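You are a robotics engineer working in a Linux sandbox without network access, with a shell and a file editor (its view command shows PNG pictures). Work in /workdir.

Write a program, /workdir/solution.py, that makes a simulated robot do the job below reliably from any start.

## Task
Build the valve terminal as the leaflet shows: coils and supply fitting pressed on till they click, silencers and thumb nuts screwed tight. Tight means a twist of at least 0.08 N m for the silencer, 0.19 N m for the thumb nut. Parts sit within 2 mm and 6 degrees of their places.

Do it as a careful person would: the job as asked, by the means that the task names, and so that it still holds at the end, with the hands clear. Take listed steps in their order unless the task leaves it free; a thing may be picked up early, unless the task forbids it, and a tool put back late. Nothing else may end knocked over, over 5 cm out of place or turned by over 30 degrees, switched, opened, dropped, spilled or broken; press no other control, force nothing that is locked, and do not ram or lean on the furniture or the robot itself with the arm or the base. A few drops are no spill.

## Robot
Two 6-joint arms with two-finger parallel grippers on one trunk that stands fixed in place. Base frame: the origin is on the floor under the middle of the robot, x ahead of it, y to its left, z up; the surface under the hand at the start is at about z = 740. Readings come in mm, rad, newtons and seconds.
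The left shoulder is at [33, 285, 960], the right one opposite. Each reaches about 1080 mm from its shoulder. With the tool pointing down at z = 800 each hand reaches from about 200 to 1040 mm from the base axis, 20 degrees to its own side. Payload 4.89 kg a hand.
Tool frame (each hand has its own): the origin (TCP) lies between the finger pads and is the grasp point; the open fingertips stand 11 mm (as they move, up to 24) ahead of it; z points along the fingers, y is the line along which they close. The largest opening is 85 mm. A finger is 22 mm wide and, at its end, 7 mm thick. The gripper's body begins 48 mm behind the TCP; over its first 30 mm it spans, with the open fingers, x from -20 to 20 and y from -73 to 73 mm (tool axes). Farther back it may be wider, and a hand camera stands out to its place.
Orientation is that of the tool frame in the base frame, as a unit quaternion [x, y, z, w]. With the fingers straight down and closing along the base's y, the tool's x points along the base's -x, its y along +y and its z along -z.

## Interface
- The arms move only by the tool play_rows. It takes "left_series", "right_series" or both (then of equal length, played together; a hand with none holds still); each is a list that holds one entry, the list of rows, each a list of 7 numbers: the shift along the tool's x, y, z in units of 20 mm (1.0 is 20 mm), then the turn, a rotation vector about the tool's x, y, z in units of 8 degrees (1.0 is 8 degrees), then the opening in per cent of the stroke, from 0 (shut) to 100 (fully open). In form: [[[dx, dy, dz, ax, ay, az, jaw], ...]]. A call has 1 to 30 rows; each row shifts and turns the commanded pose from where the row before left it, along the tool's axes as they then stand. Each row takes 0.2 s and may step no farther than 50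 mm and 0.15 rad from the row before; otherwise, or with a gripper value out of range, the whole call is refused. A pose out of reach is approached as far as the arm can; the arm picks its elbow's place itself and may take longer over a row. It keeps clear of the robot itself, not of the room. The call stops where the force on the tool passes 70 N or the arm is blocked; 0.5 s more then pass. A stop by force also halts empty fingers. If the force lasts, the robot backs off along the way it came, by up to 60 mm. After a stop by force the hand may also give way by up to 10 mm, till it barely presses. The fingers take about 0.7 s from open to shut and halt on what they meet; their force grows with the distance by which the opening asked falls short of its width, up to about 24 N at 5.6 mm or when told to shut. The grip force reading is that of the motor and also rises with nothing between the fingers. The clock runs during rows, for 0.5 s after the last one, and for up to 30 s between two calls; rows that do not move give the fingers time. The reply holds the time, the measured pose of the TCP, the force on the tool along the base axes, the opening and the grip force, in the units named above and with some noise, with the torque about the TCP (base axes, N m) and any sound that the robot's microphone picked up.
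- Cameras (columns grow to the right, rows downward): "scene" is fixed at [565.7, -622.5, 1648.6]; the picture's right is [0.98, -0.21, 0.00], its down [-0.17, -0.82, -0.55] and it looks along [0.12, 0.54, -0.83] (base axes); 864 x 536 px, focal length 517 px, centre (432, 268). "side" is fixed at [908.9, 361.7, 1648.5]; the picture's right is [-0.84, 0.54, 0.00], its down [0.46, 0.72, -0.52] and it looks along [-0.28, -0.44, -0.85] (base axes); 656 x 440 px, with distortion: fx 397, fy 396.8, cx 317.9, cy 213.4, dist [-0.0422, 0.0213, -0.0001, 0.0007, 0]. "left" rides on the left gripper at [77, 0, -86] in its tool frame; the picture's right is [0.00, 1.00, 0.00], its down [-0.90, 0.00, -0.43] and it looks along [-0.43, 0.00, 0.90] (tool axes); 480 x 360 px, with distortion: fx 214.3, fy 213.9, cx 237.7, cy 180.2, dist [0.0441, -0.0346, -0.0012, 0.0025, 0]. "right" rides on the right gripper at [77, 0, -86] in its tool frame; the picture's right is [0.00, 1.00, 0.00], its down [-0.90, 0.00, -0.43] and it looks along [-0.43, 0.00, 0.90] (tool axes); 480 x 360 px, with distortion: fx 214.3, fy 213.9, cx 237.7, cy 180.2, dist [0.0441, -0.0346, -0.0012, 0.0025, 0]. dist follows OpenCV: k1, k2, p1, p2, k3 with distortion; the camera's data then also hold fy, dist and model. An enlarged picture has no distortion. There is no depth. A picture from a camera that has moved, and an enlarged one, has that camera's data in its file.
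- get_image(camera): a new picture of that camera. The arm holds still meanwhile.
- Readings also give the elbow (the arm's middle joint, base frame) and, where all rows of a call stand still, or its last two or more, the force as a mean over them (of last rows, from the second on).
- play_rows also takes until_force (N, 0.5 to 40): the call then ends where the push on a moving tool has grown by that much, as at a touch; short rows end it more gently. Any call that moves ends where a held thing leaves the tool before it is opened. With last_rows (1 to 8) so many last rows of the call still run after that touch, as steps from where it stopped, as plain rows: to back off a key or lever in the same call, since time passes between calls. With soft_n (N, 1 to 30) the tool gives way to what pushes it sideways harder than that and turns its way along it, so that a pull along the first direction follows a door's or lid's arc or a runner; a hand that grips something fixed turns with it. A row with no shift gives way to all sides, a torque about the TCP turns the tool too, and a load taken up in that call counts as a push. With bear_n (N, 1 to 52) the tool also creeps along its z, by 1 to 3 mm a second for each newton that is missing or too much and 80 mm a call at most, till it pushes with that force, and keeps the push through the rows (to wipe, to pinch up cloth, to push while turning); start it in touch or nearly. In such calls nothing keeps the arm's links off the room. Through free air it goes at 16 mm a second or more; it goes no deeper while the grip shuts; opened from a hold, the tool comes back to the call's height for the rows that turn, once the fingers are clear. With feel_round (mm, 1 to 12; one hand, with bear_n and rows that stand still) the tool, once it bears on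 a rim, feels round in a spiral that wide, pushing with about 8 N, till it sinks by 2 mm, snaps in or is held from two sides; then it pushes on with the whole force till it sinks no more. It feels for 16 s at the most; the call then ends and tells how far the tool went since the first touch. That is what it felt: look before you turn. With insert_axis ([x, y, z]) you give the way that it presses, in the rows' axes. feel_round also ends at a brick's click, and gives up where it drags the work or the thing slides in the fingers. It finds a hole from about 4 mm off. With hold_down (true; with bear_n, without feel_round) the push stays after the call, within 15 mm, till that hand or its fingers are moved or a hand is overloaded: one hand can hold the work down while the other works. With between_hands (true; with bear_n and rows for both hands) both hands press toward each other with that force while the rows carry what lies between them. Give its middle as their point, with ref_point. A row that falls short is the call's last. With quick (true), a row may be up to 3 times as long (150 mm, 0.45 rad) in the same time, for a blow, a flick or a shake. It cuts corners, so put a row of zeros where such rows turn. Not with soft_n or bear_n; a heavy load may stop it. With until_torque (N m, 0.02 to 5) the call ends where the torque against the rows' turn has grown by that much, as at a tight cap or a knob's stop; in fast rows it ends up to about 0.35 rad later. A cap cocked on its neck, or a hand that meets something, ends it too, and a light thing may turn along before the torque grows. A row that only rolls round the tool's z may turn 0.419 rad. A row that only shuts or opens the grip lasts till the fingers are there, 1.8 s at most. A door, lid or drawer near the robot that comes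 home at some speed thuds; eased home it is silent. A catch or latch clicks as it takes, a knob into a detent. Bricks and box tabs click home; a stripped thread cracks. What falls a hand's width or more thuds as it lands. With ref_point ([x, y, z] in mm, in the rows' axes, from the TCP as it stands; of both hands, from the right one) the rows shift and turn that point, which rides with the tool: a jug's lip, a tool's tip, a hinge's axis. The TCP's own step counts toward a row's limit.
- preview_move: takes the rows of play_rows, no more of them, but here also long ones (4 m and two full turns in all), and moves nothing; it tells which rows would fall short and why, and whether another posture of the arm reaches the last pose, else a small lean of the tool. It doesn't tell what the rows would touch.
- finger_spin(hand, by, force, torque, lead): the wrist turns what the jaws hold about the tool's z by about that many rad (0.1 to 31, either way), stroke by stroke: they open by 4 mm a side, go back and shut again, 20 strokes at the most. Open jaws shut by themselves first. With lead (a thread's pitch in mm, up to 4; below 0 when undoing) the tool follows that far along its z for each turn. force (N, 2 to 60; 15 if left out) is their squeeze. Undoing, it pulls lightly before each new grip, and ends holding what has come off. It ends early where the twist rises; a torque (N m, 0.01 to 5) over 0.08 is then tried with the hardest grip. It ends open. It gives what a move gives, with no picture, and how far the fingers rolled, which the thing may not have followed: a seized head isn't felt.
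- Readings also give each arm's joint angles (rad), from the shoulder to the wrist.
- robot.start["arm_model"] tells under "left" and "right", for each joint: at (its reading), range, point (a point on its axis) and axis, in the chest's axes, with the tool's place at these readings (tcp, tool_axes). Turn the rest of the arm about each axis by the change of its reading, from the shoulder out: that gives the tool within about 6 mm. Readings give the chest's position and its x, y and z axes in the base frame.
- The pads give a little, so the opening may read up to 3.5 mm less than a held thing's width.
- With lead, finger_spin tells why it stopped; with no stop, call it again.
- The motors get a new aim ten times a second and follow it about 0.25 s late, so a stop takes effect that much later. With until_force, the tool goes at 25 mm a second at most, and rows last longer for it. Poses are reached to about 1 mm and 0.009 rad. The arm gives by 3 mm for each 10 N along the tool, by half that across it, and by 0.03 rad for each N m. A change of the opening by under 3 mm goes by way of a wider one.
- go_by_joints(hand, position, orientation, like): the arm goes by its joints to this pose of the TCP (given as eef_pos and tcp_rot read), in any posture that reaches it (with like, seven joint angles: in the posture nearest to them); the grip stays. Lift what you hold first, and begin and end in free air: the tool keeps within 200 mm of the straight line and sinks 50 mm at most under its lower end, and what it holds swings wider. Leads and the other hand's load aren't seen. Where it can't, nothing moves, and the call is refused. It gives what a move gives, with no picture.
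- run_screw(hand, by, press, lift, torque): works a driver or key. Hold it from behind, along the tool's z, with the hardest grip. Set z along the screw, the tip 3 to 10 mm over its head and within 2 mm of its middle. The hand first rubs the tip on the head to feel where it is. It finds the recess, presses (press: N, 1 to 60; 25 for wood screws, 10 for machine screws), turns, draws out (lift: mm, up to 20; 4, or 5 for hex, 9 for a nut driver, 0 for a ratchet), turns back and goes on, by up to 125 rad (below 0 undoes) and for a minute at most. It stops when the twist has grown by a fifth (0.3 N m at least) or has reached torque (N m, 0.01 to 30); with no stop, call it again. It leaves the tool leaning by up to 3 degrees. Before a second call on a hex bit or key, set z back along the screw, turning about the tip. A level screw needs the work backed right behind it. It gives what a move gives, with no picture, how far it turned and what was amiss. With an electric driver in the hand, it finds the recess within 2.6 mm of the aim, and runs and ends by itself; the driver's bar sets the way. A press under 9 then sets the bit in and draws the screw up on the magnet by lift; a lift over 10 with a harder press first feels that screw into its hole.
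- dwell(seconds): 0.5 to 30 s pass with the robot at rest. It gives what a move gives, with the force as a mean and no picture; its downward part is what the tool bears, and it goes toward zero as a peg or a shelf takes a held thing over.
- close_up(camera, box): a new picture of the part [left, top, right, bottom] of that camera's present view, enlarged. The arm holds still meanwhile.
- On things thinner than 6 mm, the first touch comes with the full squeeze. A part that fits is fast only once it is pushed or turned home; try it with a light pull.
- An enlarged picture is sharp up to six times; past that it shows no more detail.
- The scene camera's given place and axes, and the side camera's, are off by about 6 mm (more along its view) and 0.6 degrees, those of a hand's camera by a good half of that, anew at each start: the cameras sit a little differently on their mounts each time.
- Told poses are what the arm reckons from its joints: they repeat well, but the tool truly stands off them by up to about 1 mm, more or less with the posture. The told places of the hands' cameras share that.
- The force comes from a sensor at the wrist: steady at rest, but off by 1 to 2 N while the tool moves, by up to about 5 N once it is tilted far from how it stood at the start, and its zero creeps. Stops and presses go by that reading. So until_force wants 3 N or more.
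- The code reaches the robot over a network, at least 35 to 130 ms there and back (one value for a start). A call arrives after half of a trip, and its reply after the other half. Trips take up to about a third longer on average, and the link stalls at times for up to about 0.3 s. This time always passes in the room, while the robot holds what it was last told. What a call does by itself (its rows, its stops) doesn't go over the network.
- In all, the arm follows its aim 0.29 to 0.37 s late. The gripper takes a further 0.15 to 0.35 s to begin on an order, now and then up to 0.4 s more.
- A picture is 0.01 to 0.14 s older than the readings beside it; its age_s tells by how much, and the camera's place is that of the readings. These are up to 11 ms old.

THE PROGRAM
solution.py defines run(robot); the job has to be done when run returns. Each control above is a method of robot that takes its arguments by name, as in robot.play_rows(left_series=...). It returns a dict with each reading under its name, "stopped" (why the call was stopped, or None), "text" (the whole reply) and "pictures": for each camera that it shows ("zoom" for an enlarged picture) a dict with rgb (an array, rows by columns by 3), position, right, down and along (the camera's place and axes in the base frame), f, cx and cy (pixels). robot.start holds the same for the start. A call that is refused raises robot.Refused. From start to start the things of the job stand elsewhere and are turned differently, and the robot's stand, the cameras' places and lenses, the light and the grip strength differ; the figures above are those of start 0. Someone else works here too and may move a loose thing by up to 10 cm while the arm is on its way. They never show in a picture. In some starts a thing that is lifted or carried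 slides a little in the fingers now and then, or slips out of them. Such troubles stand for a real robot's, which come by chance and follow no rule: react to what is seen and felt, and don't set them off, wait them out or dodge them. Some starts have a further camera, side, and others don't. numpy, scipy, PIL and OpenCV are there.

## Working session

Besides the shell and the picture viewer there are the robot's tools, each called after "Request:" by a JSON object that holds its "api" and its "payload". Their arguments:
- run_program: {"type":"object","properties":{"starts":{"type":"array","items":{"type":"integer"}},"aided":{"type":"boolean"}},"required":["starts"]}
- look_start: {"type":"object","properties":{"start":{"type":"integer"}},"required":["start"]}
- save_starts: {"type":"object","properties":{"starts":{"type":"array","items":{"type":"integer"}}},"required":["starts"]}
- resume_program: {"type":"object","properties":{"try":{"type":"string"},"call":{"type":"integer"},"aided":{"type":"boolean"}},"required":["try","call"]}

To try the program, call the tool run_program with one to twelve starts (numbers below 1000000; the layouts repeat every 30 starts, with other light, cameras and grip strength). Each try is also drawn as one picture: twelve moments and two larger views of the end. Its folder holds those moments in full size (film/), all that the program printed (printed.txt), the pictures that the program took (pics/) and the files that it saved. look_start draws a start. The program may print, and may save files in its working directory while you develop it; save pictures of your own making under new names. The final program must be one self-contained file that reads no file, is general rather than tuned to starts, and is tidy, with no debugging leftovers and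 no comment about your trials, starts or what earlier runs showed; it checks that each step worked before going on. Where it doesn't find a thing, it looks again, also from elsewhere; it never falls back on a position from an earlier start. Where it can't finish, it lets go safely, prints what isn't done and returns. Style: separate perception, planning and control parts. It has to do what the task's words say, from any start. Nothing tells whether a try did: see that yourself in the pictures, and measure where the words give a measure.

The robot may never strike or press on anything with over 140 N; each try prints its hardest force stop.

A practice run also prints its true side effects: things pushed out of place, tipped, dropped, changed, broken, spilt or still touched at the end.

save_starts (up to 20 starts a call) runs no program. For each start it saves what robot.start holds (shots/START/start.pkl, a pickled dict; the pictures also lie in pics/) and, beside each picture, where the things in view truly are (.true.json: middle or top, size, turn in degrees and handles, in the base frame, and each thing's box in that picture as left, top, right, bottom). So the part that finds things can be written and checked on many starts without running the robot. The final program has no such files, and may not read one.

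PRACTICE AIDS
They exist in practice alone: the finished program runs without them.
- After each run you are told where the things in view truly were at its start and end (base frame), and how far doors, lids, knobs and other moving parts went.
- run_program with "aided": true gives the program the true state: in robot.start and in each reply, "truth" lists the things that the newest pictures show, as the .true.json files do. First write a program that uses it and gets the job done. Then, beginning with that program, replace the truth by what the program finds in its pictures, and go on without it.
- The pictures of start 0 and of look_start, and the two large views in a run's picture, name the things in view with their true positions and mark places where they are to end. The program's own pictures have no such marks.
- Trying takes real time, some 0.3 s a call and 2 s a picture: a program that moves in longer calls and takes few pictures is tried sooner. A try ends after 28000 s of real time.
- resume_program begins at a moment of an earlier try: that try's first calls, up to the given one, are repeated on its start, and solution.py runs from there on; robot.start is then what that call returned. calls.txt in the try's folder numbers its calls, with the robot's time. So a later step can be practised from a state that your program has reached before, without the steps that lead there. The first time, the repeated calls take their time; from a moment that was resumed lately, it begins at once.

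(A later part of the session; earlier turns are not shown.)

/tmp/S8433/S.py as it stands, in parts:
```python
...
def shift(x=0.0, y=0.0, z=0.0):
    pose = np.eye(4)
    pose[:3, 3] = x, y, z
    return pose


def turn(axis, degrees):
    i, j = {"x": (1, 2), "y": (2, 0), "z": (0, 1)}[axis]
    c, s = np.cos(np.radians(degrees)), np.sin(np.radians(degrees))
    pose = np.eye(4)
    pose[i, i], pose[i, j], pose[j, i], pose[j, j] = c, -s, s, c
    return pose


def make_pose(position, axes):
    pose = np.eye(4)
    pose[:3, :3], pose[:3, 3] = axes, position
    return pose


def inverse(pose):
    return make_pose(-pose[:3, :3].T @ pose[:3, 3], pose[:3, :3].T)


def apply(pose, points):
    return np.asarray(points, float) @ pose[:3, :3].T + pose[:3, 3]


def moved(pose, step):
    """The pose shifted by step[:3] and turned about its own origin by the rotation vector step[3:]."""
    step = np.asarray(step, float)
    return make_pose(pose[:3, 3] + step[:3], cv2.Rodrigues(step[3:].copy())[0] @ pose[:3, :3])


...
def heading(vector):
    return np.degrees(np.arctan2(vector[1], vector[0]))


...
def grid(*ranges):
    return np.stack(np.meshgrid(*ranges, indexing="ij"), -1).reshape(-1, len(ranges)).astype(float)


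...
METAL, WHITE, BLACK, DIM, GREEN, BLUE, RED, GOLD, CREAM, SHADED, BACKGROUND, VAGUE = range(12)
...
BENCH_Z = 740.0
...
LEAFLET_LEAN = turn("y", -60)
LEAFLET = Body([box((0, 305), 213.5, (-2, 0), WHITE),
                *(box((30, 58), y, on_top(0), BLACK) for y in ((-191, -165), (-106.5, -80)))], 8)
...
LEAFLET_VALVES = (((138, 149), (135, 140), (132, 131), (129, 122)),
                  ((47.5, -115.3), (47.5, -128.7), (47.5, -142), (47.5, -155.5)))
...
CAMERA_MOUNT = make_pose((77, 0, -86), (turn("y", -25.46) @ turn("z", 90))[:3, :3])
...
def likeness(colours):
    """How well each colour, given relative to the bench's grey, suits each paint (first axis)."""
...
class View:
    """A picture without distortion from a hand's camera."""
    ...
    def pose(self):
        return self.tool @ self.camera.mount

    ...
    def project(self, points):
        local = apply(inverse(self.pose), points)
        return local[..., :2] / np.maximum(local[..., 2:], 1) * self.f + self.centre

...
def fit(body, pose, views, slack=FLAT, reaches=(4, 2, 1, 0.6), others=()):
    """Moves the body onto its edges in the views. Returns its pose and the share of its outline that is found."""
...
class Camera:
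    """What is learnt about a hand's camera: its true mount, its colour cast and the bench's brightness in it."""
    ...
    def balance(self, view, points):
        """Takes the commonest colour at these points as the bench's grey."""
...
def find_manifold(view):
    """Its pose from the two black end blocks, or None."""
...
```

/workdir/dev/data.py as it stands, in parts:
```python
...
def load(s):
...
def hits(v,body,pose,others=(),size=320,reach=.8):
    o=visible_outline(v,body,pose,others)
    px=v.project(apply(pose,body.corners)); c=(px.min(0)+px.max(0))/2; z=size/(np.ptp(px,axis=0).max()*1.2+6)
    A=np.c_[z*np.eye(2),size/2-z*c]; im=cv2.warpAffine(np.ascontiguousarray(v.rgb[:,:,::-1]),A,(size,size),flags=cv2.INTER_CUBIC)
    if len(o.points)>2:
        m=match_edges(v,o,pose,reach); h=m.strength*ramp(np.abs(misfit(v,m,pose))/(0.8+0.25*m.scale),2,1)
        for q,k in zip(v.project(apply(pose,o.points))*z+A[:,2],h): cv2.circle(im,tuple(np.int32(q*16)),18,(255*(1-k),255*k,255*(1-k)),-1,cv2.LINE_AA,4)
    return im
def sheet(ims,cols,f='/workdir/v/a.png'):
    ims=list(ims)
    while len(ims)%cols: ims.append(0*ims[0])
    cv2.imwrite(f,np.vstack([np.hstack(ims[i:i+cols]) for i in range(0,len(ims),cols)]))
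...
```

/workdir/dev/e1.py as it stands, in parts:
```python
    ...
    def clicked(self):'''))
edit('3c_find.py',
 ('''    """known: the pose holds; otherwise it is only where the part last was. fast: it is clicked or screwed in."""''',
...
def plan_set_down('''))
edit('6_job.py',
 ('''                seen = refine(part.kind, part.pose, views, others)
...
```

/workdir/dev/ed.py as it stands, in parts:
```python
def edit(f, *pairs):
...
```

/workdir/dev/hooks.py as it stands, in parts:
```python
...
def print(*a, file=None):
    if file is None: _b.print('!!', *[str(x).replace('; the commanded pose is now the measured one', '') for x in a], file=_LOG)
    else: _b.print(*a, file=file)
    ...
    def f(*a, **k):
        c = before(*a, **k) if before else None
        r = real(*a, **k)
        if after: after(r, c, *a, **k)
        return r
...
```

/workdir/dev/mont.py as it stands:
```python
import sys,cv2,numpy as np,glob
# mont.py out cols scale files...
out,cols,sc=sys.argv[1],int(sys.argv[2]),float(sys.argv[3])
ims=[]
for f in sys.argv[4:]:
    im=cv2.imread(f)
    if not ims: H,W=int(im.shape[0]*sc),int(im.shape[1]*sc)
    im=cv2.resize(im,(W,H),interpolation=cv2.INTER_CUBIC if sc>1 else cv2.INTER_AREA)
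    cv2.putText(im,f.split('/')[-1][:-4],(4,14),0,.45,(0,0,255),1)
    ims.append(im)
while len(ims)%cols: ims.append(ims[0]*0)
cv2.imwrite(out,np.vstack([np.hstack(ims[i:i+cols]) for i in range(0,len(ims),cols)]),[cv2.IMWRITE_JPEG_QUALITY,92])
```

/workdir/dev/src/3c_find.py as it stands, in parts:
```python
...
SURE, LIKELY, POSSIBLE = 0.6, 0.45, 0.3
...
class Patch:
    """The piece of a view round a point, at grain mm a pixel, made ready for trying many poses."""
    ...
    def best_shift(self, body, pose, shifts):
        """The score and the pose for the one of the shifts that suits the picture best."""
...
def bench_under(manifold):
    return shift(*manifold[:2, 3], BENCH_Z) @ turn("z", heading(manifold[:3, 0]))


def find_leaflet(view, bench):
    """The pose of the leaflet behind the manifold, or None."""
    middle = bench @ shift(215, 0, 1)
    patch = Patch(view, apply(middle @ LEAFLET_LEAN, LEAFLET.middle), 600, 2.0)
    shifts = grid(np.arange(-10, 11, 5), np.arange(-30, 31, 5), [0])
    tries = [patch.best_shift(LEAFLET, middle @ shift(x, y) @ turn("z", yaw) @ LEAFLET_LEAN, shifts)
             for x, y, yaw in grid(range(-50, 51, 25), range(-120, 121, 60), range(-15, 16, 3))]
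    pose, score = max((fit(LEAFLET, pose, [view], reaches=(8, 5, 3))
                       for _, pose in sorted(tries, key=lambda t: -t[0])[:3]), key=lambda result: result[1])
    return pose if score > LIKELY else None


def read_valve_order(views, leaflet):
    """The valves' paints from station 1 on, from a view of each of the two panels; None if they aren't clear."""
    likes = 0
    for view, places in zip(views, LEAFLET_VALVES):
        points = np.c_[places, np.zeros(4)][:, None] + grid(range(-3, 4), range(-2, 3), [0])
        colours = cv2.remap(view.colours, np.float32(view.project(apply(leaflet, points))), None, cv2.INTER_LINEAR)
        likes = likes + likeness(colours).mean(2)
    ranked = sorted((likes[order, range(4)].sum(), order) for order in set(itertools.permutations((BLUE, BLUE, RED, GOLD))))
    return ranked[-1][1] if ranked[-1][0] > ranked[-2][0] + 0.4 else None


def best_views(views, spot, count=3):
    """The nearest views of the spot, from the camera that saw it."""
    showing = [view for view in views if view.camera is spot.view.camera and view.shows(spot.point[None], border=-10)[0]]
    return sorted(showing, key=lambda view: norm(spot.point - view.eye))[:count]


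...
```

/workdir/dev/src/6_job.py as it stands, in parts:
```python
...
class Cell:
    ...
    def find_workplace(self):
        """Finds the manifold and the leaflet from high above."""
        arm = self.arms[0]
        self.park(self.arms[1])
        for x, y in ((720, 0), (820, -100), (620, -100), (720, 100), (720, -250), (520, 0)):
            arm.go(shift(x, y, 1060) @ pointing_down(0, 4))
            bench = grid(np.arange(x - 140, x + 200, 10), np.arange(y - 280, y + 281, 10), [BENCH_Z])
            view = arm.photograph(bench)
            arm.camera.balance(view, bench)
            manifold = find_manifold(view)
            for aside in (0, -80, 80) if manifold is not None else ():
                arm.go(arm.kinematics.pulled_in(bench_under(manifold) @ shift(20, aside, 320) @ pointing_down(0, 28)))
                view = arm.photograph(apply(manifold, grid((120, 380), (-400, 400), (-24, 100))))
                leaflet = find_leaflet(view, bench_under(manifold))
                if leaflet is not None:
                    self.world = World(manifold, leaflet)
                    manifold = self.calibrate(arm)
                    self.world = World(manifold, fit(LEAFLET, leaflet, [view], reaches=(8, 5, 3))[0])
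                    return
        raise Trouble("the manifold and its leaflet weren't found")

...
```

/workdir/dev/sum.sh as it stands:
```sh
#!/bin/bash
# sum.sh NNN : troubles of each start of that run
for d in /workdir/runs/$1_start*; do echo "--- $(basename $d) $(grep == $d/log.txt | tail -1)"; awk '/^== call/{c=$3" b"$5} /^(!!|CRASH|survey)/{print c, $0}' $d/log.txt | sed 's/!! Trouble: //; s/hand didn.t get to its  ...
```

View /workdir/v/a.png

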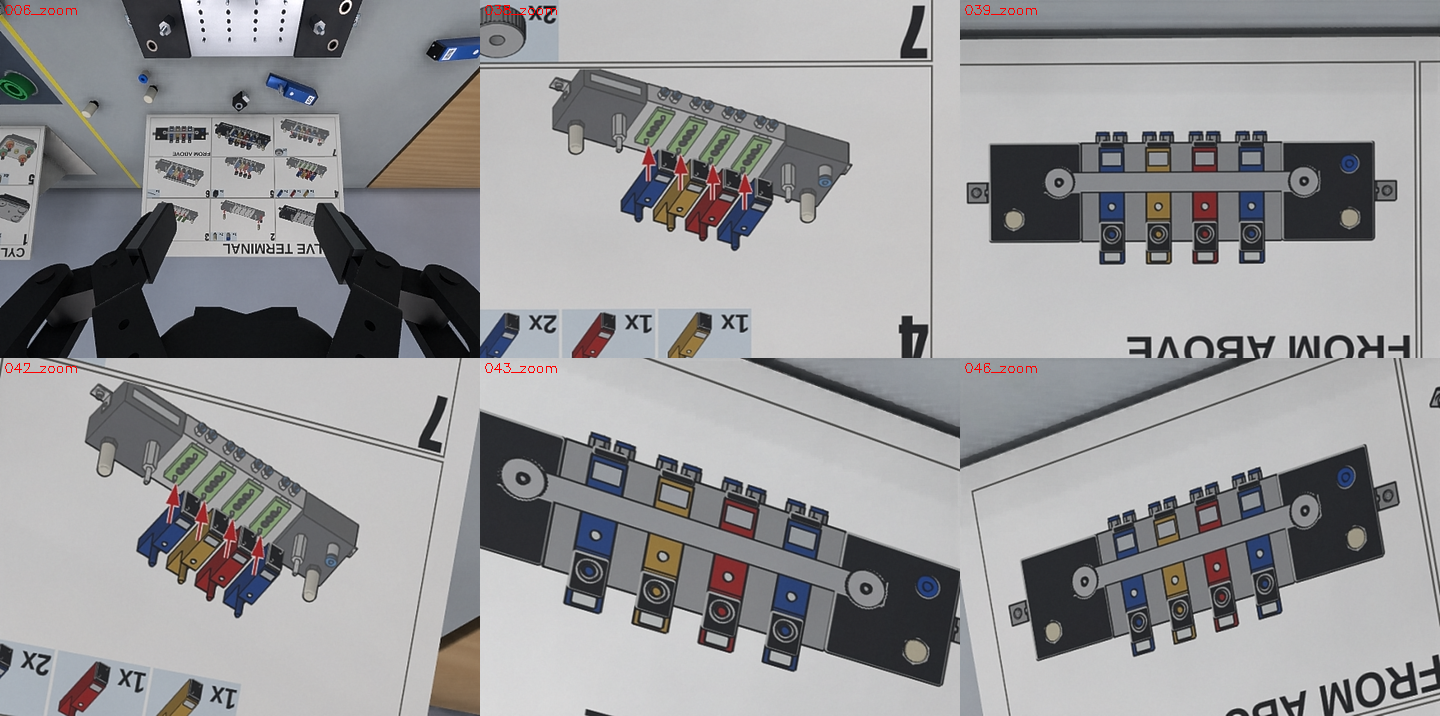

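```bash
cd /workdir/dev; cat > /tmp/e.py <<'E'
from ed import edit
edit('3c_find.py', (('def read_valve_order','def best_views'),'''def read_valve_order(views, leaflet):
    """The valves' paints from station 1 on, from a view of each of the two panels; None if they aren't clear."""
    offsets, scores = grid(np.arange(-15, 16, 1.5), np.arange(-15, 16, 1.5), [0]), Counter()
    for view, places in zip(views, LEAFLET_VALVES):
        middles = (np.c_[places, np.zeros(4)][:, None] + offsets).reshape(-1, 1, 3)
        pixels = view.project(apply(leaflet, middles + grid(range(-3, 4), range(-2, 3), [0])))
        likes = likeness(cv2.remap(view.colours, np.float32(pixels), None, cv2.INTER_LINEAR))
        likes = likes.mean(2).reshape(len(likes), 4, len(offsets))
        for order in set(itertools.permutations((BLUE, BLUE, RED, GOLD))):
            scores[order] += likes[order, range(4)].sum(0).max()
    (order, best), (_, second) = scores.most_common(2)
    return order if best > second + 0.4 else None


'''))
E
python /tmp/e.py 2>&1 || PYTHONPATH=. python /tmp/e.py; cat ed.py; cat ../runs/020_start20/pics/039_zoom.json; grep -h calibrated ../runs/0{19,20}_*/log.txt
```

```text
Traceback (most recent call last):
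  File "/tmp/e.py", line 1, in <module>
    from ed import edit
ModuleNotFoundError: No module named 'ed'
def edit(f, *pairs):
    f = f if '/' in f else '/workdir/dev/src/' + f
    s=open(f).read()
    for a,b in pairs:
        if isinstance(a,tuple):
            i=s.index(a[0]); j=s.index(a[1],i) if a[1] else len(s); s=s[:i]+b+s[j:]
        else:
            assert s.count(a)==1,(f,a,s.count(a)); s=s.replace(a,b)
    open(f,'w').write(s)
{"position": [659.5, 0.6, 1087.9], "right": [0.0006, 1.0, 0.0012], "down": [0.4943, -0.0014, 0.8693], "along": [0.8693, 0.0001, -0.4943], "f": 1294.5, "cx": 711.7, "cy": 706.8, "age_s": 0.115}calibrated right [671.65 -54.68 763.29] [-5.14  0.04  0.32  0.15  0.09 -0.26] 0.88
calibrated left [672.19 -55.14 763.78] [ 0.45 -2.88 -0.08 -0.06 -0.17  0.08] 0.88
calibrated right [671.63  95.04 763.33] [ 1.74  3.65 -0.09 -0.11  0.2   0.35] 0.89
calibrated left [671.23  94.38 763.92] [-1.62  1.88 -2.31 -0.16 -0.15  0.01] 0.9
calibrated right [821.88  44.27 763.57] [-0.13 -0.27  1.38 -0.23 -0.58  0.07] 0.89
calibrated left [822.07  44.56 763.74] [-1.97  1.18  3.99  0.17  0.33 -0.11] 0.89
calibrated right [672.03  -5.18 763.61] [ 3.29 -0.84 -7.65  0.29 -0.24 -0.11] 0.88
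calibrated left [672.02  -5.31 763.16] [-4.81  2.98 -0.03  0.3   0.19 -0.04] 0.89
calibrated right [821.9   -5.14 762.96] [-1.98  0.58  1.25 -0.1  -0.04  0.36] 0.84
calibrated left [821.95  -5.55 763.29] [-0.16  1.49  4.71 -0.22  0.2  -0.13] 0.86
calibrated right [671.39 -54.92 762.39] [ 3.08  1.95 -3.19  0.03  0.2   0.11] 0.88
calibrated left [671.95 -55.23 763.16] [-0.43 -2.45  3.88  0.29 -0.08  0.42] 0.89
calibrated right [673.01  94.81 763.35] [-2.51 -2.56 -1.51  0.2  -0.05 -0.08] 0.9
calibrated left [672.5   94.67 763.95] [ 1.85  2.87 -7.99  0.04  0.14 -0.13] 0.87
calibrated right [721.86  -4.93 763.55] [ 3.79 -0.35 -6.48 -0.33  0.08 -0.46] 0.89
calibrated left [722.11  -5.06 764.39] [ 1.23 -0.66 -0.23 -0.24  0.38 -0.04] 0.88
calibrated right [772.15  -5.07 763.71] [-1.47  3.82  5.46  0.18 -0.12 -0.15] 0.88
calibrated left [771.87  -5.34 763.21] [-3.67 -1.44  6.24  0.1  -0.1  -0.35] 0.89
calibrated right [ 772.7  -104.49  763.24] [-1.65 -1.69  2.62  0.26  0.03 -0.21] 0.88
calibrated left [ 772.22 -104.77  762.98] [ 0.55 -1.14 -1.87 -0.2   0.13 -0.34] 0.88
calibrated right [772.67  44.56 764.04] [3.89 0.98 1.39 0.03 0.15 0.02] 0.88
calibrated left [772.05  44.98 763.74] [ 0.06 -0.55 -2.27 -0.22 -0.01 -0.44] 0.88
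calibrated right [771.94  94.48 763.35] [-3.31  4.22  4.94  0.   -0.07  0.2 ] 0.89
calibrated left [772.91  95.03 764.35] [ 0.4  -1.21  3.76 -0.05 -0.23 -0.35] 0.89
calibrated right [721.94  -5.41 762.7 ] [-6.1  -0.55  2.46  0.39 -0.07  0.22] 0.9
calibrated right [672.17  -5.21 763.6 ] [-2.5   2.5   1.89  0.05 -0.46  0.14] 0.9
calibrated left [671.44  -5.26 763.1 ] [-2.28 -0.34  5.29 -0.03  0.34 -0.27] 0.88
calibrated right [722.17 -55.16 763.14] [-1.2  -2.05  1.72  0.28 -0.37  0.24] 0.85
calibrated left [721.54 -54.64 762.37] [-4.14 -0.52  9.37 -0.17 -0.   -0.21] 0.89
calibrated right [722.18 -55.03 763.54] [-2.4  -0.57  3.92  0.46 -0.17  0.16] 0.89
calibrated left [722.09 -55.31 763.65] [ 4.08 -0.35 -5.35  0.02 -0.57  0.16] 0.89
calibrated right [622.07  -4.99 763.82] [ 1.47 -1.05 -2.49 -0.08  0.09  0.15] 0.89
calibrated left [621.88  -4.65 762.97] [-2.64  1.74  3.51  0.17 -0.15 -0.17] 0.87
calibrated right [822.31  95.03 762.48] [-1.26  0.27  0.64  0.43 -0.34 -0.05] 0.9
calibrated left [822.17  94.39 763.53] [ 3.31 -2.23 -2.49  0.22  0.08  0.56] 0.89
calibrated right [ 771.81 -105.43  762.82] [-3.65  2.83  1.27 -0.1   0.31 -0.28] 0.85
calibrated left [ 772.4  -105.28  763.35] [ 3.3  -1.42  3.93 -0.17  0.03 -0.12] 0.9
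calibrated right [722.11  -4.77 763.65] [ 1.3   0.72 -2.    0.02  0.45  0.46] 0.9
calibrated left [722.23  -5.57 764.34] [-3.22 -1.    1.51  0.07 -0.08  0.16] 0.87
```

```bash
cd /workdir/dev; cat >> data.py <<'E'
import json
def picview(f,cam,opening=85.):
    j=json.load(open(f.replace('.png','.json'))); R=np.c_[j['right'],j['down'],j['along']]; u,_,vt=np.linalg.svd(R)
    return View(dict(rgb=cv2.imread(f)[:,:,::-1].copy(),**j),make_pose(j['position'],u@vt)@inverse(CAMERA_MOUNT),opening,cam)
E
cat > tleaf.py <<'E'
from data import *
def offs(views,L):
    out=[]
    offsets=grid(np.arange(-15, 16, 1.5), np.arange(-15, 16, 1.5), [0])
    for view, places in zip(views, LEAFLET_VALVES):
        middles = (np.c_[places, np.zeros(4)][:, None] + offsets).reshape(-1, 1, 3)
        pixels = view.project(apply(L, middles + grid(range(-3, 4), range(-2, 3), [0])))
        likes = likeness(cv2.remap(view.colours, np.float32(pixels), None, cv2.INTER_LINEAR))
        likes = likes.mean(2).reshape(len(likes), 4, len(offsets))
        sc=sorted(((likes[o,range(4)].sum(0).max(),o) for o in set(itertools.permutations((BLUE, BLUE, RED, GOLD)))),reverse=True)
        out+=[offsets[likes[sc[0][1],range(4)].sum(0).argmax()][:2],round(float(sc[0][0]),2),round(float(sc[1][0]),2)]
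    return out
for r in sorted(glob.glob('/workdir/runs/019_*')+glob.glob('/workdir/runs/020_*')+glob.glob('/workdir/runs/014_*')):
    fs=sorted(glob.glob(r+'/pics/*_zoom.png'))
    if os.path.exists(r+'/d000_views.pkl'):
        st=pickle.load(open(r+'/d000_views.pkl','rb'))[1]; cam=Camera(*st['cams'][0][:3]); L=st['L']; M=st['M']
    elif r.endswith('020_start20'):
        cam=Camera(moved(CAMERA_MOUNT,np.array([-6.1,-0.55,2.46,0.39,-0.07,0.22])/[1,1,1,57.3,57.3,57.3])); v=picview(fs[0],cam); b=grid(np.arange(580,921,10),np.arange(-280,281,10),[BENCH_Z]); cam.balance(v,b)
        M=shift(721.9,-5.4,762.7); m=cam.mount; cam.mount=CAMERA_MOUNT; v=picview(fs[1],cam); M0=find_manifold(picview(fs[0],cam)); L=find_leaflet(v,bench_under(M0)); print(L[:3,3]); cam.mount=m; L,sc=fit(LEAFLET,L,[v],reaches=(8,5,3)); print(L[:3,3],sc)
        sheet([hits(v,LEAFLET,L,size=900,reach=3)],1)
    else: continue
    vs=[picview(f,cam) for f in fs[:24]]; vs=[v for v in vs if v.f>900 and v.pose[2,2]>-0.7][:2]
    print(r[-11:],(inverse(M)@L)[:2,3],round(heading(L[:3,0]),1),read_valve_order(vs,L),*offs(vs,L))
E
export OMP_NUM_THREADS=1 OPENBLAS_NUM_THREADS=1; timeout 500 python -u tleaf.py
```

```text
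/014_start1 [183.28 -39.11] -5.5 (5, 6, 7, 5) [1.5 0. ] 3.61 2.76 [-1.5 -1.5] 3.47 2.59
014_start10 [173.46   2.34] 4.3 (5, 6, 7, 5) [1.5 0. ] 3.61 2.76 [0. 0.] 3.52 2.65
014_start14 [199.62  85.39] -1.1 (5, 6, 7, 5) [ 4.5 -3. ] 3.57 2.74 [-1.5 -1.5] 3.54 2.65
014_start19 [192.61 -46.87] -1.8 (5, 6, 7, 5) [3.  1.5] 3.71 2.79 [-1.5  0. ] 3.53 2.64
/014_start2 [204.78 -11.74] 7.8 (5, 6, 7, 5) [3. 0.] 3.64 2.77 [ 0.  -1.5] 3.48 2.6
014_start23 [211.18  47.76] -7.9 (5, 6, 7, 5) [0. 0.] 3.53 2.73 [-1.5  0. ] 3.54 2.66
014_start26 [204.48 -82.3 ] 6.9 (5, 6, 7, 5) [1.5 1.5] 3.6 2.74 [-1.5  0. ] 3.58 2.67
/014_start7 [156.92 -22.36] 8.3 (5, 6, 7, 5) [3. 0.] 3.73 2.83 [ 0.  -1.5] 3.55 2.66
019_start10 [168.21   0.91] 6.0 (5, 6, 7, 5) [ 4.5 -3. ] 3.51 2.66 [-1.5 -1.5] 3.56 2.66
019_start11 [195.46 -73.28] -4.0 (5, 6, 7, 5) [3. 0.] 3.72 2.83 [0. 0.] 3.54 2.67
019_start12 [202.46  20.44] -4.8 (5, 6, 7, 5) [1.5 0. ] 3.66 2.8 [-1.5 -1.5] 3.57 2.72
019_start18 [174.45  56.02] -4.2 (5, 6, 7, 5) [ 3.  -1.5] 3.6 2.74 [ 1.5 -1.5] 3.57 2.68
019_start27 [215.6   56.84] 0.5 (5, 6, 7, 5) [ 1.5 -1.5] 3.57 2.74 [ 0. -3.] 3.5 2.62
/019_start6 [211.4   66.69] 9.8 (5, 6, 7, 5) [ 0.  -1.5] 3.73 2.8 [-3. -3.] 3.53 2.67
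/019_start8 [207.59  68.2 ] -9.7 (5, 6, 7, 5) [ 1.5 -1.5] 3.72 2.84 [ 0. -3.] 3.59 2.71
/019_start9 [ 179.12 -116.69] 10.2 (5, 6, 7, 5) [1.5 1.5] 3.66 2.79 [-1.5  0. ] 3.52 2.64
020_start13 [199.32  -8.53] -0.6 (5, 6, 7, 5) [3. 0.] 3.68 2.79 [-1.5 -1.5] 3.52 2.66
020_start15 [218.36  38.69] 7.2 (5, 6, 7, 5) [ 1.5 -1.5] 3.69 2.83 [-1.5 -3. ] 3.52 2.66
020_start16 [214.54 -50.32] -11.5 (5, 6, 7, 5) [4.5 1.5] 3.67 2.78 [1.5 0. ] 3.53 2.65
020_start17 [193.26  -5.56] 1.6 (5, 6, 7, 5) [3. 0.] 3.69 2.79 [ 0.  -1.5] 3.54 2.65
[885.01  -1.5  740.98]
[884.01  -1.39 740.95] 0.6290634011702327
020_start20 [162.11   4.01] -0.1 (5, 6, 7, 5) [ 7.5 -9. ] 3.65 2.78 [ 7.5 -3. ] 3.57 2.69
020_start21 [216.4   14.05] 10.0 (5, 6, 7, 5) [1.5 0. ] 3.6 2.74 [ 0.  -1.5] 3.55 2.69
020_start22 [206.93 -70.17] 5.4 (5, 6, 7, 5) [1.5 0. ] 3.64 2.76 [-1.5 -1.5] 3.43 2.57
020_start24 [213.85 -38.65] 5.7 (5, 6, 7, 5) [1.5 1.5] 3.6 2.76 [-1.5 -1.5] 3.54 2.66
020_start25 [217.    9.6] -6.3 (5, 6, 7, 5) [ 3.  -1.5] 3.59 2.73 [-1.5 -1.5] 3.54 2.65
020_start28 [167.67   7.45] -4.0 (5, 6, 7, 5) [ 1.5 -1.5] 3.56 2.72 [-1.5 -3. ] 3.53 2.67
/020_start3 [203.43  67.96] 7.3 (5, 6, 7, 5) [3. 0.] 3.7 2.81 [1.5 0. ] 3.46 2.62
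/020_start5 [216.37 -20.72] 6.8 (5, 6, 7, 5) [3. 0.] 3.72 2.81 [1.5 0. ] 3.51 2.64
```

View /workdir/v/a.png

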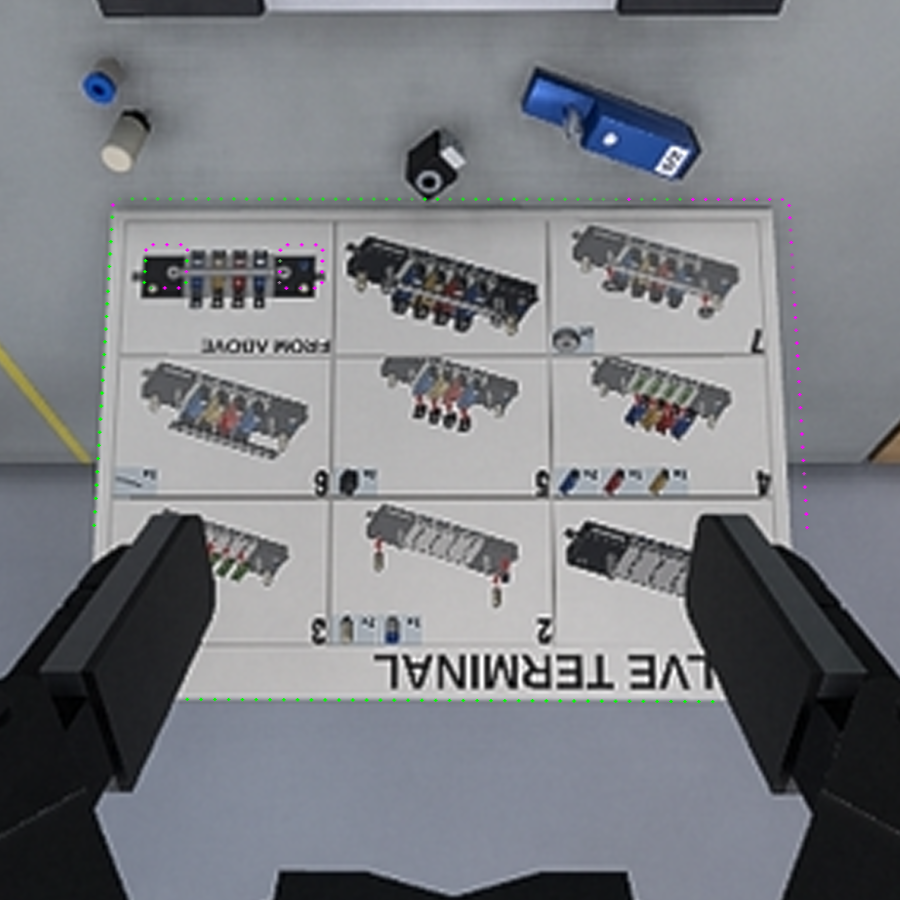

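```bash
cd /workdir/dev; cat > /tmp/e.py <<'E'
from ed import edit
edit('3c_find.py', (('def find_leaflet','def read_valve_order'),'''def fit_leaflet(view, guesses):
    """The best fit near the guessed poses, with its score. The shadow under the sheet looks much like its edge."""
    return max((fit(LEAFLET, shift(x) @ pose, [view], reaches=(8, 5, 3)) for pose in guesses for x in (-8, 0, 8, 16)),
               key=lambda result: result[1])


def find_leaflet(view, bench):
    """The pose of the leaflet behind the manifold, or None."""
    middle = bench @ shift(200, 0, 1)
    patch = Patch(view, apply(middle @ LEAFLET_LEAN, LEAFLET.middle), 600, 2.0)
    shifts = grid(np.arange(-10, 11, 5), np.arange(-30, 31, 5), [0])
    tries = [patch.best_shift(LEAFLET, middle @ shift(x, y) @ turn("z", yaw) @ LEAFLET_LEAN, shifts)
             for x, y, yaw in grid(range(-50, 51, 25), range(-120, 121, 60), range(-15, 16, 3))]
    pose, score = fit_leaflet(view, [pose for _, pose in sorted(tries, key=lambda t: -t[0])[:3]])
    return pose if score > LIKELY else None


'''))
edit('6_job.py',("fit(LEAFLET, leaflet, [view], reaches=(8, 5, 3))[0]","fit_leaflet(view, [leaflet])[0]"))
E
export PYTHONPATH=.; python /tmp/e.py; sed -i 's/L,sc=fit(LEAFLET,L,\[v\],reaches=(8,5,3))/L,sc=fit_leaflet(v,[L])/; s/^for r in sorted(.*/for r in glob.glob("\/workdir\/runs\/020_start20"):/' tleaf.py; export OMP_NUM_THREADS=1 OPENBLAS_NUM_THREADS=1; timeout 500 python -u tleaf.py; ./sum.sh 020
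```

```text
--- 020_start13 == call 477 built 18 sim 1444s real 1124s cpu 94s
258 b9 the left : the held thing left the tool)
477 b18 !! The valve terminal is built.
--- 020_start15 == call 468 built 18 sim 1604s real 1196s cpu 78s
468 b18 !! The valve terminal is built.
--- 020_start16 == call 479 built 18 sim 1423s real 1117s cpu 91s
57 b0 the supply fitting isn't where it was
479 b18 !! The valve terminal is built.
--- 020_start17 == call 458 built 18 sim 1386s real 1085s cpu 80s
458 b18 !! The valve terminal is built.
--- 020_start20 
 !! Giving up: the leaflet couldn't be read
 !! Not done: everything.
--- 020_start21 == call 554 built 18 sim 1616s real 1165s cpu 99s
103 b2 the silencer didn't get tight
226 b6 the seal plate has slid too far in the fingers
250 b6 the fingers missed the seal plate
470 b16 the thumb nut isn't in its place
554 b18 !! The valve terminal is built.
--- 020_start22 == call 459 built 18 sim 1403s real 1098s cpu 111s
 survey 18 supply fitting[ 625. -455.  753.]t0s0.51
204 b7 the left : the held thing left the tool)
459 b18 !! The valve terminal is built.
--- 020_start24 == call 456 built 18 sim 1384s real 1076s cpu 82s
456 b18 !! The valve terminal is built.
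--- 020_start25 == call 639 built 18 sim 1916s real 1521s cpu 234s
 survey 18 thumb nut[406. 388. 752.]t85s0.67
354 b14 the right : the held thing left the tool)
442 b17 the left hand didn't get to its place (it fell short)
448 b17 the left hand didn't get to its place (it fell short)
454 b17 the left hand didn't get to its place (it fell short)
460 b17 there is no way to grasp the thumb nut
509 b17 the thumb nut isn't where it was
639 b18 !! The valve terminal is built.
--- 020_start28 == call 525 built 18 sim 1603s real 1253s cpu 137s
121 b2 the silencer didn't get tight
525 b18 !! The valve terminal is built.
--- 020_start3 == call 447 built 18 sim 1350s real 1106s cpu 88s
406 b17 the fingers missed the thumb nut
447 b18 !! The valve terminal is built.
--- 020_start5 == call 471 built 18 sim 1417s real 1130s cpu 99s
 survey 18 gold valve[816. 167. 760.]t0s0.59
370 b15 no hand can get at the clamp bar
428 b17 the right : the held thing left the tool)
471 b18 !! The valve terminal is built.Traceback (most recent call last):
  File "/workdir/dev/tleaf.py", line 1, in <module>
    from data import *
  File "/workdir/dev/data.py", line 2, in <module>
    import numpy as np, cv2
ModuleNotFoundError: No module named 'cv2'
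```

```bash
cd /workdir/runs; grep -n -B16 -A3 "didn't get tight" 020_start21/log.txt 020_start28/log.txt -h | cut -c1-420
```

```text
85-pick silencer right final w 16 30.0 lean 0 cost 0 
86-   #106 296s r 4  [ 748.4 -248.   824.2] F [-0.4 -0.4  0.5] Tz -0.01 w 30.3 
87-   #107 297s r 4 {'until_force': 8} [ 748.8 -248.9  813.2] F [-0.4 -0.6  0.3] Tz 0.02 w 30.3 
88-   #108 300s r 11 {'until_force': 5} [ 749.2 -249.   787.6] F [-0.1 -0.1  0.5] Tz 0.02 w 30.3 
89-   #109 302s r 1  [ 749.2 -249.   787.6] F [-0.4 -0.2  0.5] Tz 0.01 w 15.5 
90-   #110 304s r 4 {'until_force': 25} [ 749.  -249.   817.6] F [-0.1 -0.3 -0.4] Tz 0.0 w 15.5 
91-   #111 306s r 7  [ 700.6 -141.7  853.2] F [-0.1 -0.4  0. ] Tz 0.01 w 15.5 
92-   #112 308s r 8 {'until_force': 8} [ 701.  -141.8  828. ] F [-0.2 -0.3  0.3] Tz 0.01 w 15.5 
93-hold d12 [-0.4  0.1  0.   0.  -0.   2. ] True 0.47
94-base d13 [-0.2  0.1  0.1  0.   0.   0.1] 0.83
95-   #115 310s r 3  [ 699.9 -142.9  820.8] F [ 0.  -0.1  0.4] Tz 0.02 w 15.5 
96-   #116 312s r 2  [ 700.8 -141.7  820.7] F [-0.1 -0.4  0.5] Tz 0.02 w 15.5 
97-   #117 313s r 10 {'until_force': 4} [ 700.4 -141.9  814.8] F [-1.8 -1.4 -0.4] Tz 0.03 w 15.5 stopped in row 6: FORCE
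98-in silencer True [0.1 0.3 4. ] calls 3
99-   #118 336s r finger_spin {'by': 31, 'force': 20, 'torque': 0.135, 'lead': 1.0} [ 700.2 -141.8  815.1] F [-0.2 -0.7  0.3] Tz 0.0 w 0.0 fingers rolled: 2.793 / strokes: 2 / stopped: the grip shut on nothing
100-   #119 336s r 1  [ 700.2 -141.8  815.1] F [-0.3 -0.7  0. ] Tz 0.0 w 0.0 
101:!! Trouble: the silencer didn't get tight
102-   #120 339s r 5 {'until_force': 25} [ 700.  -141.9  854.7] F [-0.3  0.  -0.2] Tz -0.02 w 0.0 
103-   #121 344s r 16  [ 708.  -150.9  926.2] F [-0.5 -0.2  0.1] Tz 0.02 w 84.7 
104-   #123 348s r 18  [ 707.6 -133.5  926.5] F [-0.4 -0.7  0. ] Tz 0.0 w 84.7 
--
104-look d13 silencer[914. -90. 761.]t0s0.63 moved [  0.5   0.6  -0.1   0.3  -0.1 117.1] True
105-pick silencer right final w 16 30.0 lean 0 cost 7 
106-   #124 364s r 4  [913.5 -90.4 824.1] F [-0.4  0.1  0.2] Tz 0.01 w 30.4 
107-   #125 365s r 4 {'until_force': 8} [914.4 -89.9 813. ] F [-0.4  0.3  0.4] Tz 0.0 w 30.4 
108-   #126 368s r 11 {'until_force': 5} [913.9 -89.9 787.8] F [0.  0.2 0.4] Tz 0.01 w 30.4 
109-   #127 370s r 1  [913.9 -89.8 787.9] F [0.  0.  0.8] Tz 0.0 w 15.5 
110-   #128 372s r 4 {'until_force': 25} [914.4 -89.8 817.2] F [ 0.3 -0.1 -0.3] Tz 0.0 w 15.5 
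111-   #129 374s r 6  [850.1 -41.9 853.4] F [ 0.3 -0.1  0.1] Tz 0.0 w 15.5 
112-   #130 376s r 8 {'until_force': 8} [850.8 -41.5 826.6] F [ 0.2 -0.1  0.2] Tz 0.0 w 15.5 
113-hold d14 [ 0.7  0.   0.   0.  -0.   1.3] True 0.33
114-base d15 [-0.5 -0.1  0.2  0.1  0.   0. ] 0.8
115-   #133 378s r 3  [851.  -41.3 819.6] F [ 0.   0.1 -0.1] Tz 0.02 w 15.5 
116-   #134 380s r 10 {'until_force': 4} [850.2 -42.2 813.9] F [-2.1 -1.4 -4.2] Tz 0.02 w 15.5 stopped in row 5: FORCE
117-in silencer True [-0.7 -0.4  4.2] calls 2
118-   #135 400s r finger_spin {'by': 31, 'force': 20, 'torque': 0.135, 'lead': 1.0} [852.3 -41.7 814.8] F [0.1 0.  0.5] Tz 0.01 w 0.0 fingers rolled: 2.618 / strokes: 2 / stopped: the grip shut on nothing
119-   #136 401s r 1  [852.3 -41.7 814.8] F [0.  0.2 0.3] Tz 0.02 w 0.0 
120:!! Trouble: the silencer didn't get tight
121-   #137 404s r 5 {'until_force': 25} [852.5 -41.6 855. ] F [ 0.1  0.2 -0.2] Tz -0.02 w 0.0 
122-   #138 409s r 17  [857.7 -50.5 926.6] F [-0.1 -0.2 -0.4] Tz 0.0 w 85.2 
123-   #140 413s r 18  [858.1 -32.4 926.4] F [0.  0.  0.2] Tz 0.0 w 85.2 
```

```bash
cd /workdir/runs; for f in 01[49]_*/log.txt 020_*/log.txt; do grep -B1 -A2 "^in silencer" $f | sed "s/{'until_force': /{/; s/finger_spin {.*}//; s/stopped: //; s/stopped in row//; s/the twist rose to the torque.*/TQ/; s/fingers rolled://; s/strokes: //; s/ \+/ /g" | awk -v f=${f%/*} '/^--/{next} {a[n++%4]=$0} n%4==0{sub(/.*\] F/,"F",a[0]); sub(/.*Tz/,"",a[2]); print f, a[0], substr(a[1],12), "|", substr(a[2],1,60)}'; done; cd ../dev;  export OMP_NUM_THREADS=1 OPENBLAS_NUM_THREADS=1; timeout 500 python -u tleaf.py
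```

```text
014_start1 F [ 0. -0.4 0. ] Tz 0.0 w 16.0 6: FORCE  True [-0. 0.2 3.9] calls 2 |  -0.01 w 24.8 18.326 / 7
014_start1 F [ 0.7 0.2 -0.6] Tz 0.01 w 15.7 6: FORCE  True [-0.2 0.1 4.2] calls 4 |  0.0 w 24.3 18.5 / 7
014_start10 F [2.2 2.4 0.5] Tz 0.0 w 15.6 6: FORCE  True [1.3 0.4 4.5] calls 3 |  -0.01 w 24.3 18.326 / 7
014_start10 F [0.8 0.9 0.7] Tz 0.02 w 15.6 4: FORCE  True [0.8 0.4 4.8] calls 3 |  0.01 w 23.7 
014_start14 F [-3.1 -0.3 1.9] Tz 0.0 w 16.0 7: FORCE  True [-0.9 -0.3 2.7] calls 2 |  0.0 w 23.6 
014_start14 F [-1. -0.8 -0.6] Tz -0.01 w 15.6 7: FORCE  True [ 0.4 -0.7 4. ] calls 2 |  0.01 w 23.2 18.5 / 7
014_start19 F [ 0. -0.1 0.9] Tz -0.02 w 15.7 7: FORCE  True [-0.4 0.1 3. ] calls 4 |  -0.02 w 23.2 18.5 / 7
014_start19 F [0.1 0.3 0.4] Tz 0.03 w 15.9 7: FORCE  True [-0.3 -0. 3.1] calls 4 |  0.02 w 24.3 18.326 / 7
014_start2 F [-0.3 0.2 1.3] Tz 0.0 w 15.5 4: FORCE  True [-1.1 0.1 3.1] calls 4 |  -0.01 w 24.4 18.5 / 7
014_start2 F [-0.3 0.3 0.7] Tz 0.01 w 15.8 7: FORCE  True [-1.1 -0.6 3.2] calls 3 |  0.02 w 23.8 
014_start23 F [ 0. -0.4 1.3] Tz 0.02 w 15.6 6: FORCE  True [-0.3 0. 3.3] calls 2 |  0.0 w 23.2 18.326 / 7
014_start23 F [0.3 0.9 1.6] Tz 0.02 w 15.6 6: FORCE  True [-0. -0.5 3.5] calls 3 |  0.0 w 23.2 18.326 / 7
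014_start26 F [0. 0. 1.3] Tz -0.01 w 15.6 7: FORCE  True [-0.2 0. 2.5] calls 3 |  0.0 w 23.2 
014_start26 F [-0.2 -0.2 0.7] Tz 0.0 w 16.0 7: FORCE  True [ 0.4 -0.2 2.7] calls 2 |  -0.02 w 24.3 18.326 / 7
014_start7 F [-2.6 2.9 2.1] Tz 0.0 w 15.5 4: FORCE  True [-1.2 0.9 3.3] calls 8 |  0.0 w 23.3 
014_start7 F [-1.1 1. 0.6] Tz -0.03 w 15.5 4: FORCE  True [-0.4 0.8 1.9] calls 6 |  -0.02 w 23.3 18.326 / 7
019_start10 F [-0.5 0. 0.9] Tz 0.02 w 15.6 7: FORCE  True [-0.3 -0.1 3.6] calls 5 |  0.01 w 24.3 18.326 / 7
019_start10 F [ 0.1 -0.1 1.4] Tz 0.02 w 15.9 6: FORCE  True [0.3 0.1 3.1] calls 6 |  0.01 w 24.3 18.5 / 7
019_start11 F [ 0. -0.2 2. ] Tz 0.05 w 15.5 8: FORCE  True [-0.3 0.1 2.6] calls 2 |  0.03 w 23.1 18.326 / 7
019_start11 F [ 0.7 -0.2 0.1] Tz -0.01 w 15.5 7: FORCE  True [-0.4 -0.1 3. ] calls 4 |  -0.02 w 24.4 18.151 / 7
019_start12 F [0.7 0.6 0.3] Tz 0.0 w 16.0 9: FORCE  True [ 0.6 -0.5 1.7] calls 2 |  -0.01 w 24.4 18.151 / 7
019_start12 F [-0.2 0.4 1.3] Tz 0.0 w 15.5 8: FORCE  True [-0. 0. 2.7] calls 3 |  0.04 w 24.4 18.326 / 7
019_start18 F [-0.3 0.8 0.2] Tz 0.01 w 15.6 6: FORCE  True [-0.3 0.1 3.5] calls 2 |  0.02 w 24.4 18.326 / 7
019_start18 F [ 0.5 1.1 -0.5] Tz 0.03 w 15.6 6: FORCE  True [-0. -0.1 3.3] calls 2 |  0.02 w 23.2 18.326 / 7
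019_start27 F [-0.4 0.6 0.7] Tz 0.02 w 15.6 7: FORCE  True [-0.3 0.2 2.8] calls 3 |  0.0 w 24.4 18.326 / 7
019_start27 F [ 0. -0.2 0.7] Tz 0.0 w 16.1 7: FORCE  True [-0.3 -0.5 3.2] calls 2 |  0.01 w 24.4 18.5 / 7
019_start6 F [-0.7 0.2 -0.2] Tz 0.0 w 16.1 6: FORCE  True [-0.7 0.1 4.2] calls 3 |  -0.01 w 24.7 18.326 / 7
019_start6 F [-0.3 0.3 0.8] Tz -0.01 w 16.1 6: FORCE  True [-0.5 -0.2 3.8] calls 2 |  0.0 w 24.5 18.5 / 7
019_start8 F [-0.1 -0.1 0.3] Tz 0.03 w 15.9 7: FORCE  True [0.1 0. 2.9] calls 4 |  0.01 w 24.4 18.326 / 7
019_start8 F [ 0.2 -0.6 0.2] Tz -0.02 w 15.9 6: FORCE  True [-0.8 -0.1 3.3] calls 2 |  -0.03 w 24.4 18.151 / 7
019_start9 F [0.2 0.5 0.6] Tz 0.0 w 15.8 7: FORCE  True [ 0.3 -0.3 2. ] calls 5 |  0.0 w 24.4 18.326 / 7
019_start9 F [-0.2 0.3 1.3] Tz 0.03 w 15.5 8: FORCE  True [-0.4 0.1 3. ] calls 2 |  0.0 w 23.1 18.5 / 7
020_start13 F [-1.1 0.2 0.9] Tz -0.02 w 15.6 7: FORCE  True [-0.2 -0.1 3.2] calls 3 |  0.0 w 23.1 18.326 / 7
020_start13 F [-0.5 -0.1 -0.1] Tz 0.0 w 15.6 7: FORCE  True [-0.2 -0.3 3.4] calls 5 |  -0.01 w 23.1 18.5 / 7
020_start15 F [-0.9 0.9 0.9] Tz 0.01 w 15.7 6: FORCE  True [-0.9 -0.1 4. ] calls 3 |  -0.01 w 24.4 18.151 / 7
020_start15 F [-0.4 0.6 0.4] Tz 0.0 w 16.0 6: FORCE  True [-0.6 -0.2 3.7] calls 2 |  0.01 w 24.4 18.326 / 7
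020_start16 F [-0.4 0.3 0.4] Tz 0.02 w 16.0 7: FORCE  True [-0.4 -0.2 2.7] calls 2 |  0.0 w 24.4 18.151 / 7
020_start16 F [ 0.1 -0.6 0.6] Tz 0.03 w 15.5 7: FORCE  True [-0.3 -0.2 3.1] calls 2 |  -0.01 w 24.4 18.326 / 7
020_start17 F [-0.1 0.4 0.6] Tz 0.01 w 15.7 8: FORCE  True [0.1 0.3 2.4] calls 3 |  -0.02 w 24.3 18.326 / 7
020_start17 F [-0.2 0.5 0.3] Tz 0.0 w 15.7 6: FORCE  True [-0.2 -0.4 3.4] calls 2 |  0.0 w 24.3 18.326 / 7
020_start21 F [-0.4 -0.3 0.8] Tz 0.02 w 15.5 7: FORCE  True [-0.3 -0.1 3.5] calls 4 |  0.01 w 23.3 18.326 / 7
020_start21 F [-1.8 -1.4 -0.4] Tz 0.03 w 15.5 6: FORCE  True [0.1 0.3 4. ] calls 3 |  0.0 w 0.0 2.793 / 2 / the grip shut on nothing
020_start21 F [-0.4 -0.6 0.5] Tz 0.01 w 15.9 7: FORCE  True [-0.3 -0. 2.7] calls 2 |  0.0 w 24.1 18.326 / 7
020_start22 F [0.5 0.2 0.6] Tz -0.01 w 16.0 7: FORCE  True [-0.5 -0.1 3.5] calls 2 |  -0.03 w 24.3 18.326 / 7
020_start22 F [-0.1 0.9 0.3] Tz -0.01 w 16.0 7: FORCE  True [-0.2 -0.3 3.1] calls 2 |  -0.01 w 24.3 18.5 / 7
020_start24 F [0.3 0. 0.3] Tz 0.02 w 15.1 7: FORCE  True [-0.3 -0. 3.2] calls 2 |  -0.01 w 23.1 18.326 / 7
020_start24 F [0.6 0.2 1. ] Tz -0.02 w 15.6 7: FORCE  True [ 0.2 -0. 2.3] calls 2 |  -0.02 w 24.4 18.5 / 7
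020_start25 F [ 0. -0.2 0.1] Tz 0.01 w 16.0 7: FORCE  True [-0.4 0.2 3.1] calls 5 |  0.01 w 24.4 18.326 / 7
020_start25 F [ 0.2 0.2 -0.4] Tz 0.02 w 15.5 7: FORCE  True [-0.4 -0.1 3. ] calls 2 |  -0.01 w 24.4 18.5 / 7
020_start28 F [-0.3 0.1 0.1] Tz 0.02 w 15.5 5: FORCE  True [-0.7 0.1 3.6] calls 3 |  0.01 w 24.5 18.326 / 7
020_start28 F [-2.1 -1.4 -4.2] Tz 0.02 w 15.5 5: FORCE  True [-0.7 -0.4 4.2] calls 2 |  0.01 w 0.0 2.618 / 2 / the grip shut on nothing
020_start28 F [ 0.6 -0.4 0. ] Tz 0.0 w 16.1 7: FORCE  True [ 0. -0.6 2.6] calls 2 |  0.0 w 24.8 18.326 / 7
020_start3 F [-0.4 0.4 0.7] Tz 0.02 w 16.1 6: FORCE  True [-1.2 -0.7 4.1] calls 7 |  0.01 w 24.5 18.5 / 7
020_start3 F [-0.9 0.3 -0.1] Tz 0.03 w 16.1 6: FORCE  True [-0.9 -0.3 3.7] calls 2 |  0.02 w 24.5 18.326 / 7
020_start5 F [-0.5 0.6 0. ] Tz 0.02 w 16.1 8: FORCE  True [0.1 0.1 2.1] calls 3 |  0.0 w 24.5 18.326 / 7
020_start5 F [-0.3 0.1 0.8] Tz 0.02 w 16.1 7: FORCE  True [0.1 0.3 3.1] calls 4 |  0.03 w 24.0 18.326 / 7
[885.63  -2.85 740.96]
[893.03  -6.86 740.92] 0.843310193758996
020_start20 [171.13  -1.46] -0.0 (5, 6, 7, 5) [1.5 0. ] 3.61 2.76 [0. 0.] 3.58 2.7
```

```bash
cd /workdir/runs; sed -n 101,135p 020_start21/log.txt | cut -c1-200 | grep -v '^   #'; sed -n 120,160p 020_start28/log.txt | cut -c1-200| grep -v '^   #'; cd ..; python dev/mont.py v/a.png 2 0.9 runs/020_start21/d01[23]*.jpg runs/020_start28/d01[45]*.jpg
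```

```text
!! Trouble: the silencer didn't get tight
review d14 [ 700. -142.] 2 1s silencer[ 774. -122.  749.]t96s0.80
== call 124 built 2 sim 348s real 327s cpu 33s
look d15 silencer[ 774. -122.  748.]t90s0.66 moved [ 0.3 -0.  -2.9 -3.2  5.  -0.5] True
look d16 silencer[ 774. -122.  748.]t90s0.58 moved [ 0.2 -0.3 -0.   0.  -0.   0.2] True
pick silencer right relay to [ 787. -155.  740.] tilt 0 w 16 21.0 lean 30 cost 43 
hold d17 [ 0.2 -0.2  0.1  0.   0.6 -0. ] True 0.7
== call 140 built 2 sim 391s real 358s cpu 38s
look d18 silencer[ 787. -156.  761.]t0s0.63 moved [ 0.  -0.   0.2  0.3  0.4 67.8] True
pick silencer right final w 16 30.0 lean 0 cost 0 
hold d19 [-0.1 -0.1  0.   0.  -0.  -3. ] True 0.48
!! Trouble: the silencer didn't get tight
review d16 [850. -42.] 2 1s
stray silencer[832. -55. 777.]t93s0.60 2s
== call 141 built 2 sim 413s real 451s cpu 75s
look d17 silencer[832. -56. 777.]t93s0.55 moved [ 0.3 -0.2  0.  -0.   0.  -0.2] True
pick silencer right relay to [ 890. -115.  740.] tilt 0 w 16 30.0 lean 40 cost 16 
hold d18 [ 1.3  0.2  0.1 -1.5  3.9  0.8] True 0.79
== call 156 built 2 sim 452s real 479s cpu 80s
look d19 silencer[ 889. -114.  761.]t0s0.68 moved [ -0.9   0.6   0.1  -0.4   0.2 -30.3] True
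pick silencer right final w 16 30.0 lean 0 cost 3 
hold d20 [-1.5 -0.3  0.  -0.  -0.   0.7] True 0.49
base d21 [-0.4  0.1  0.5  0.   0.   0.1] 0.81
in silencer True [ 0.  -0.6  2.6] calls 2
```

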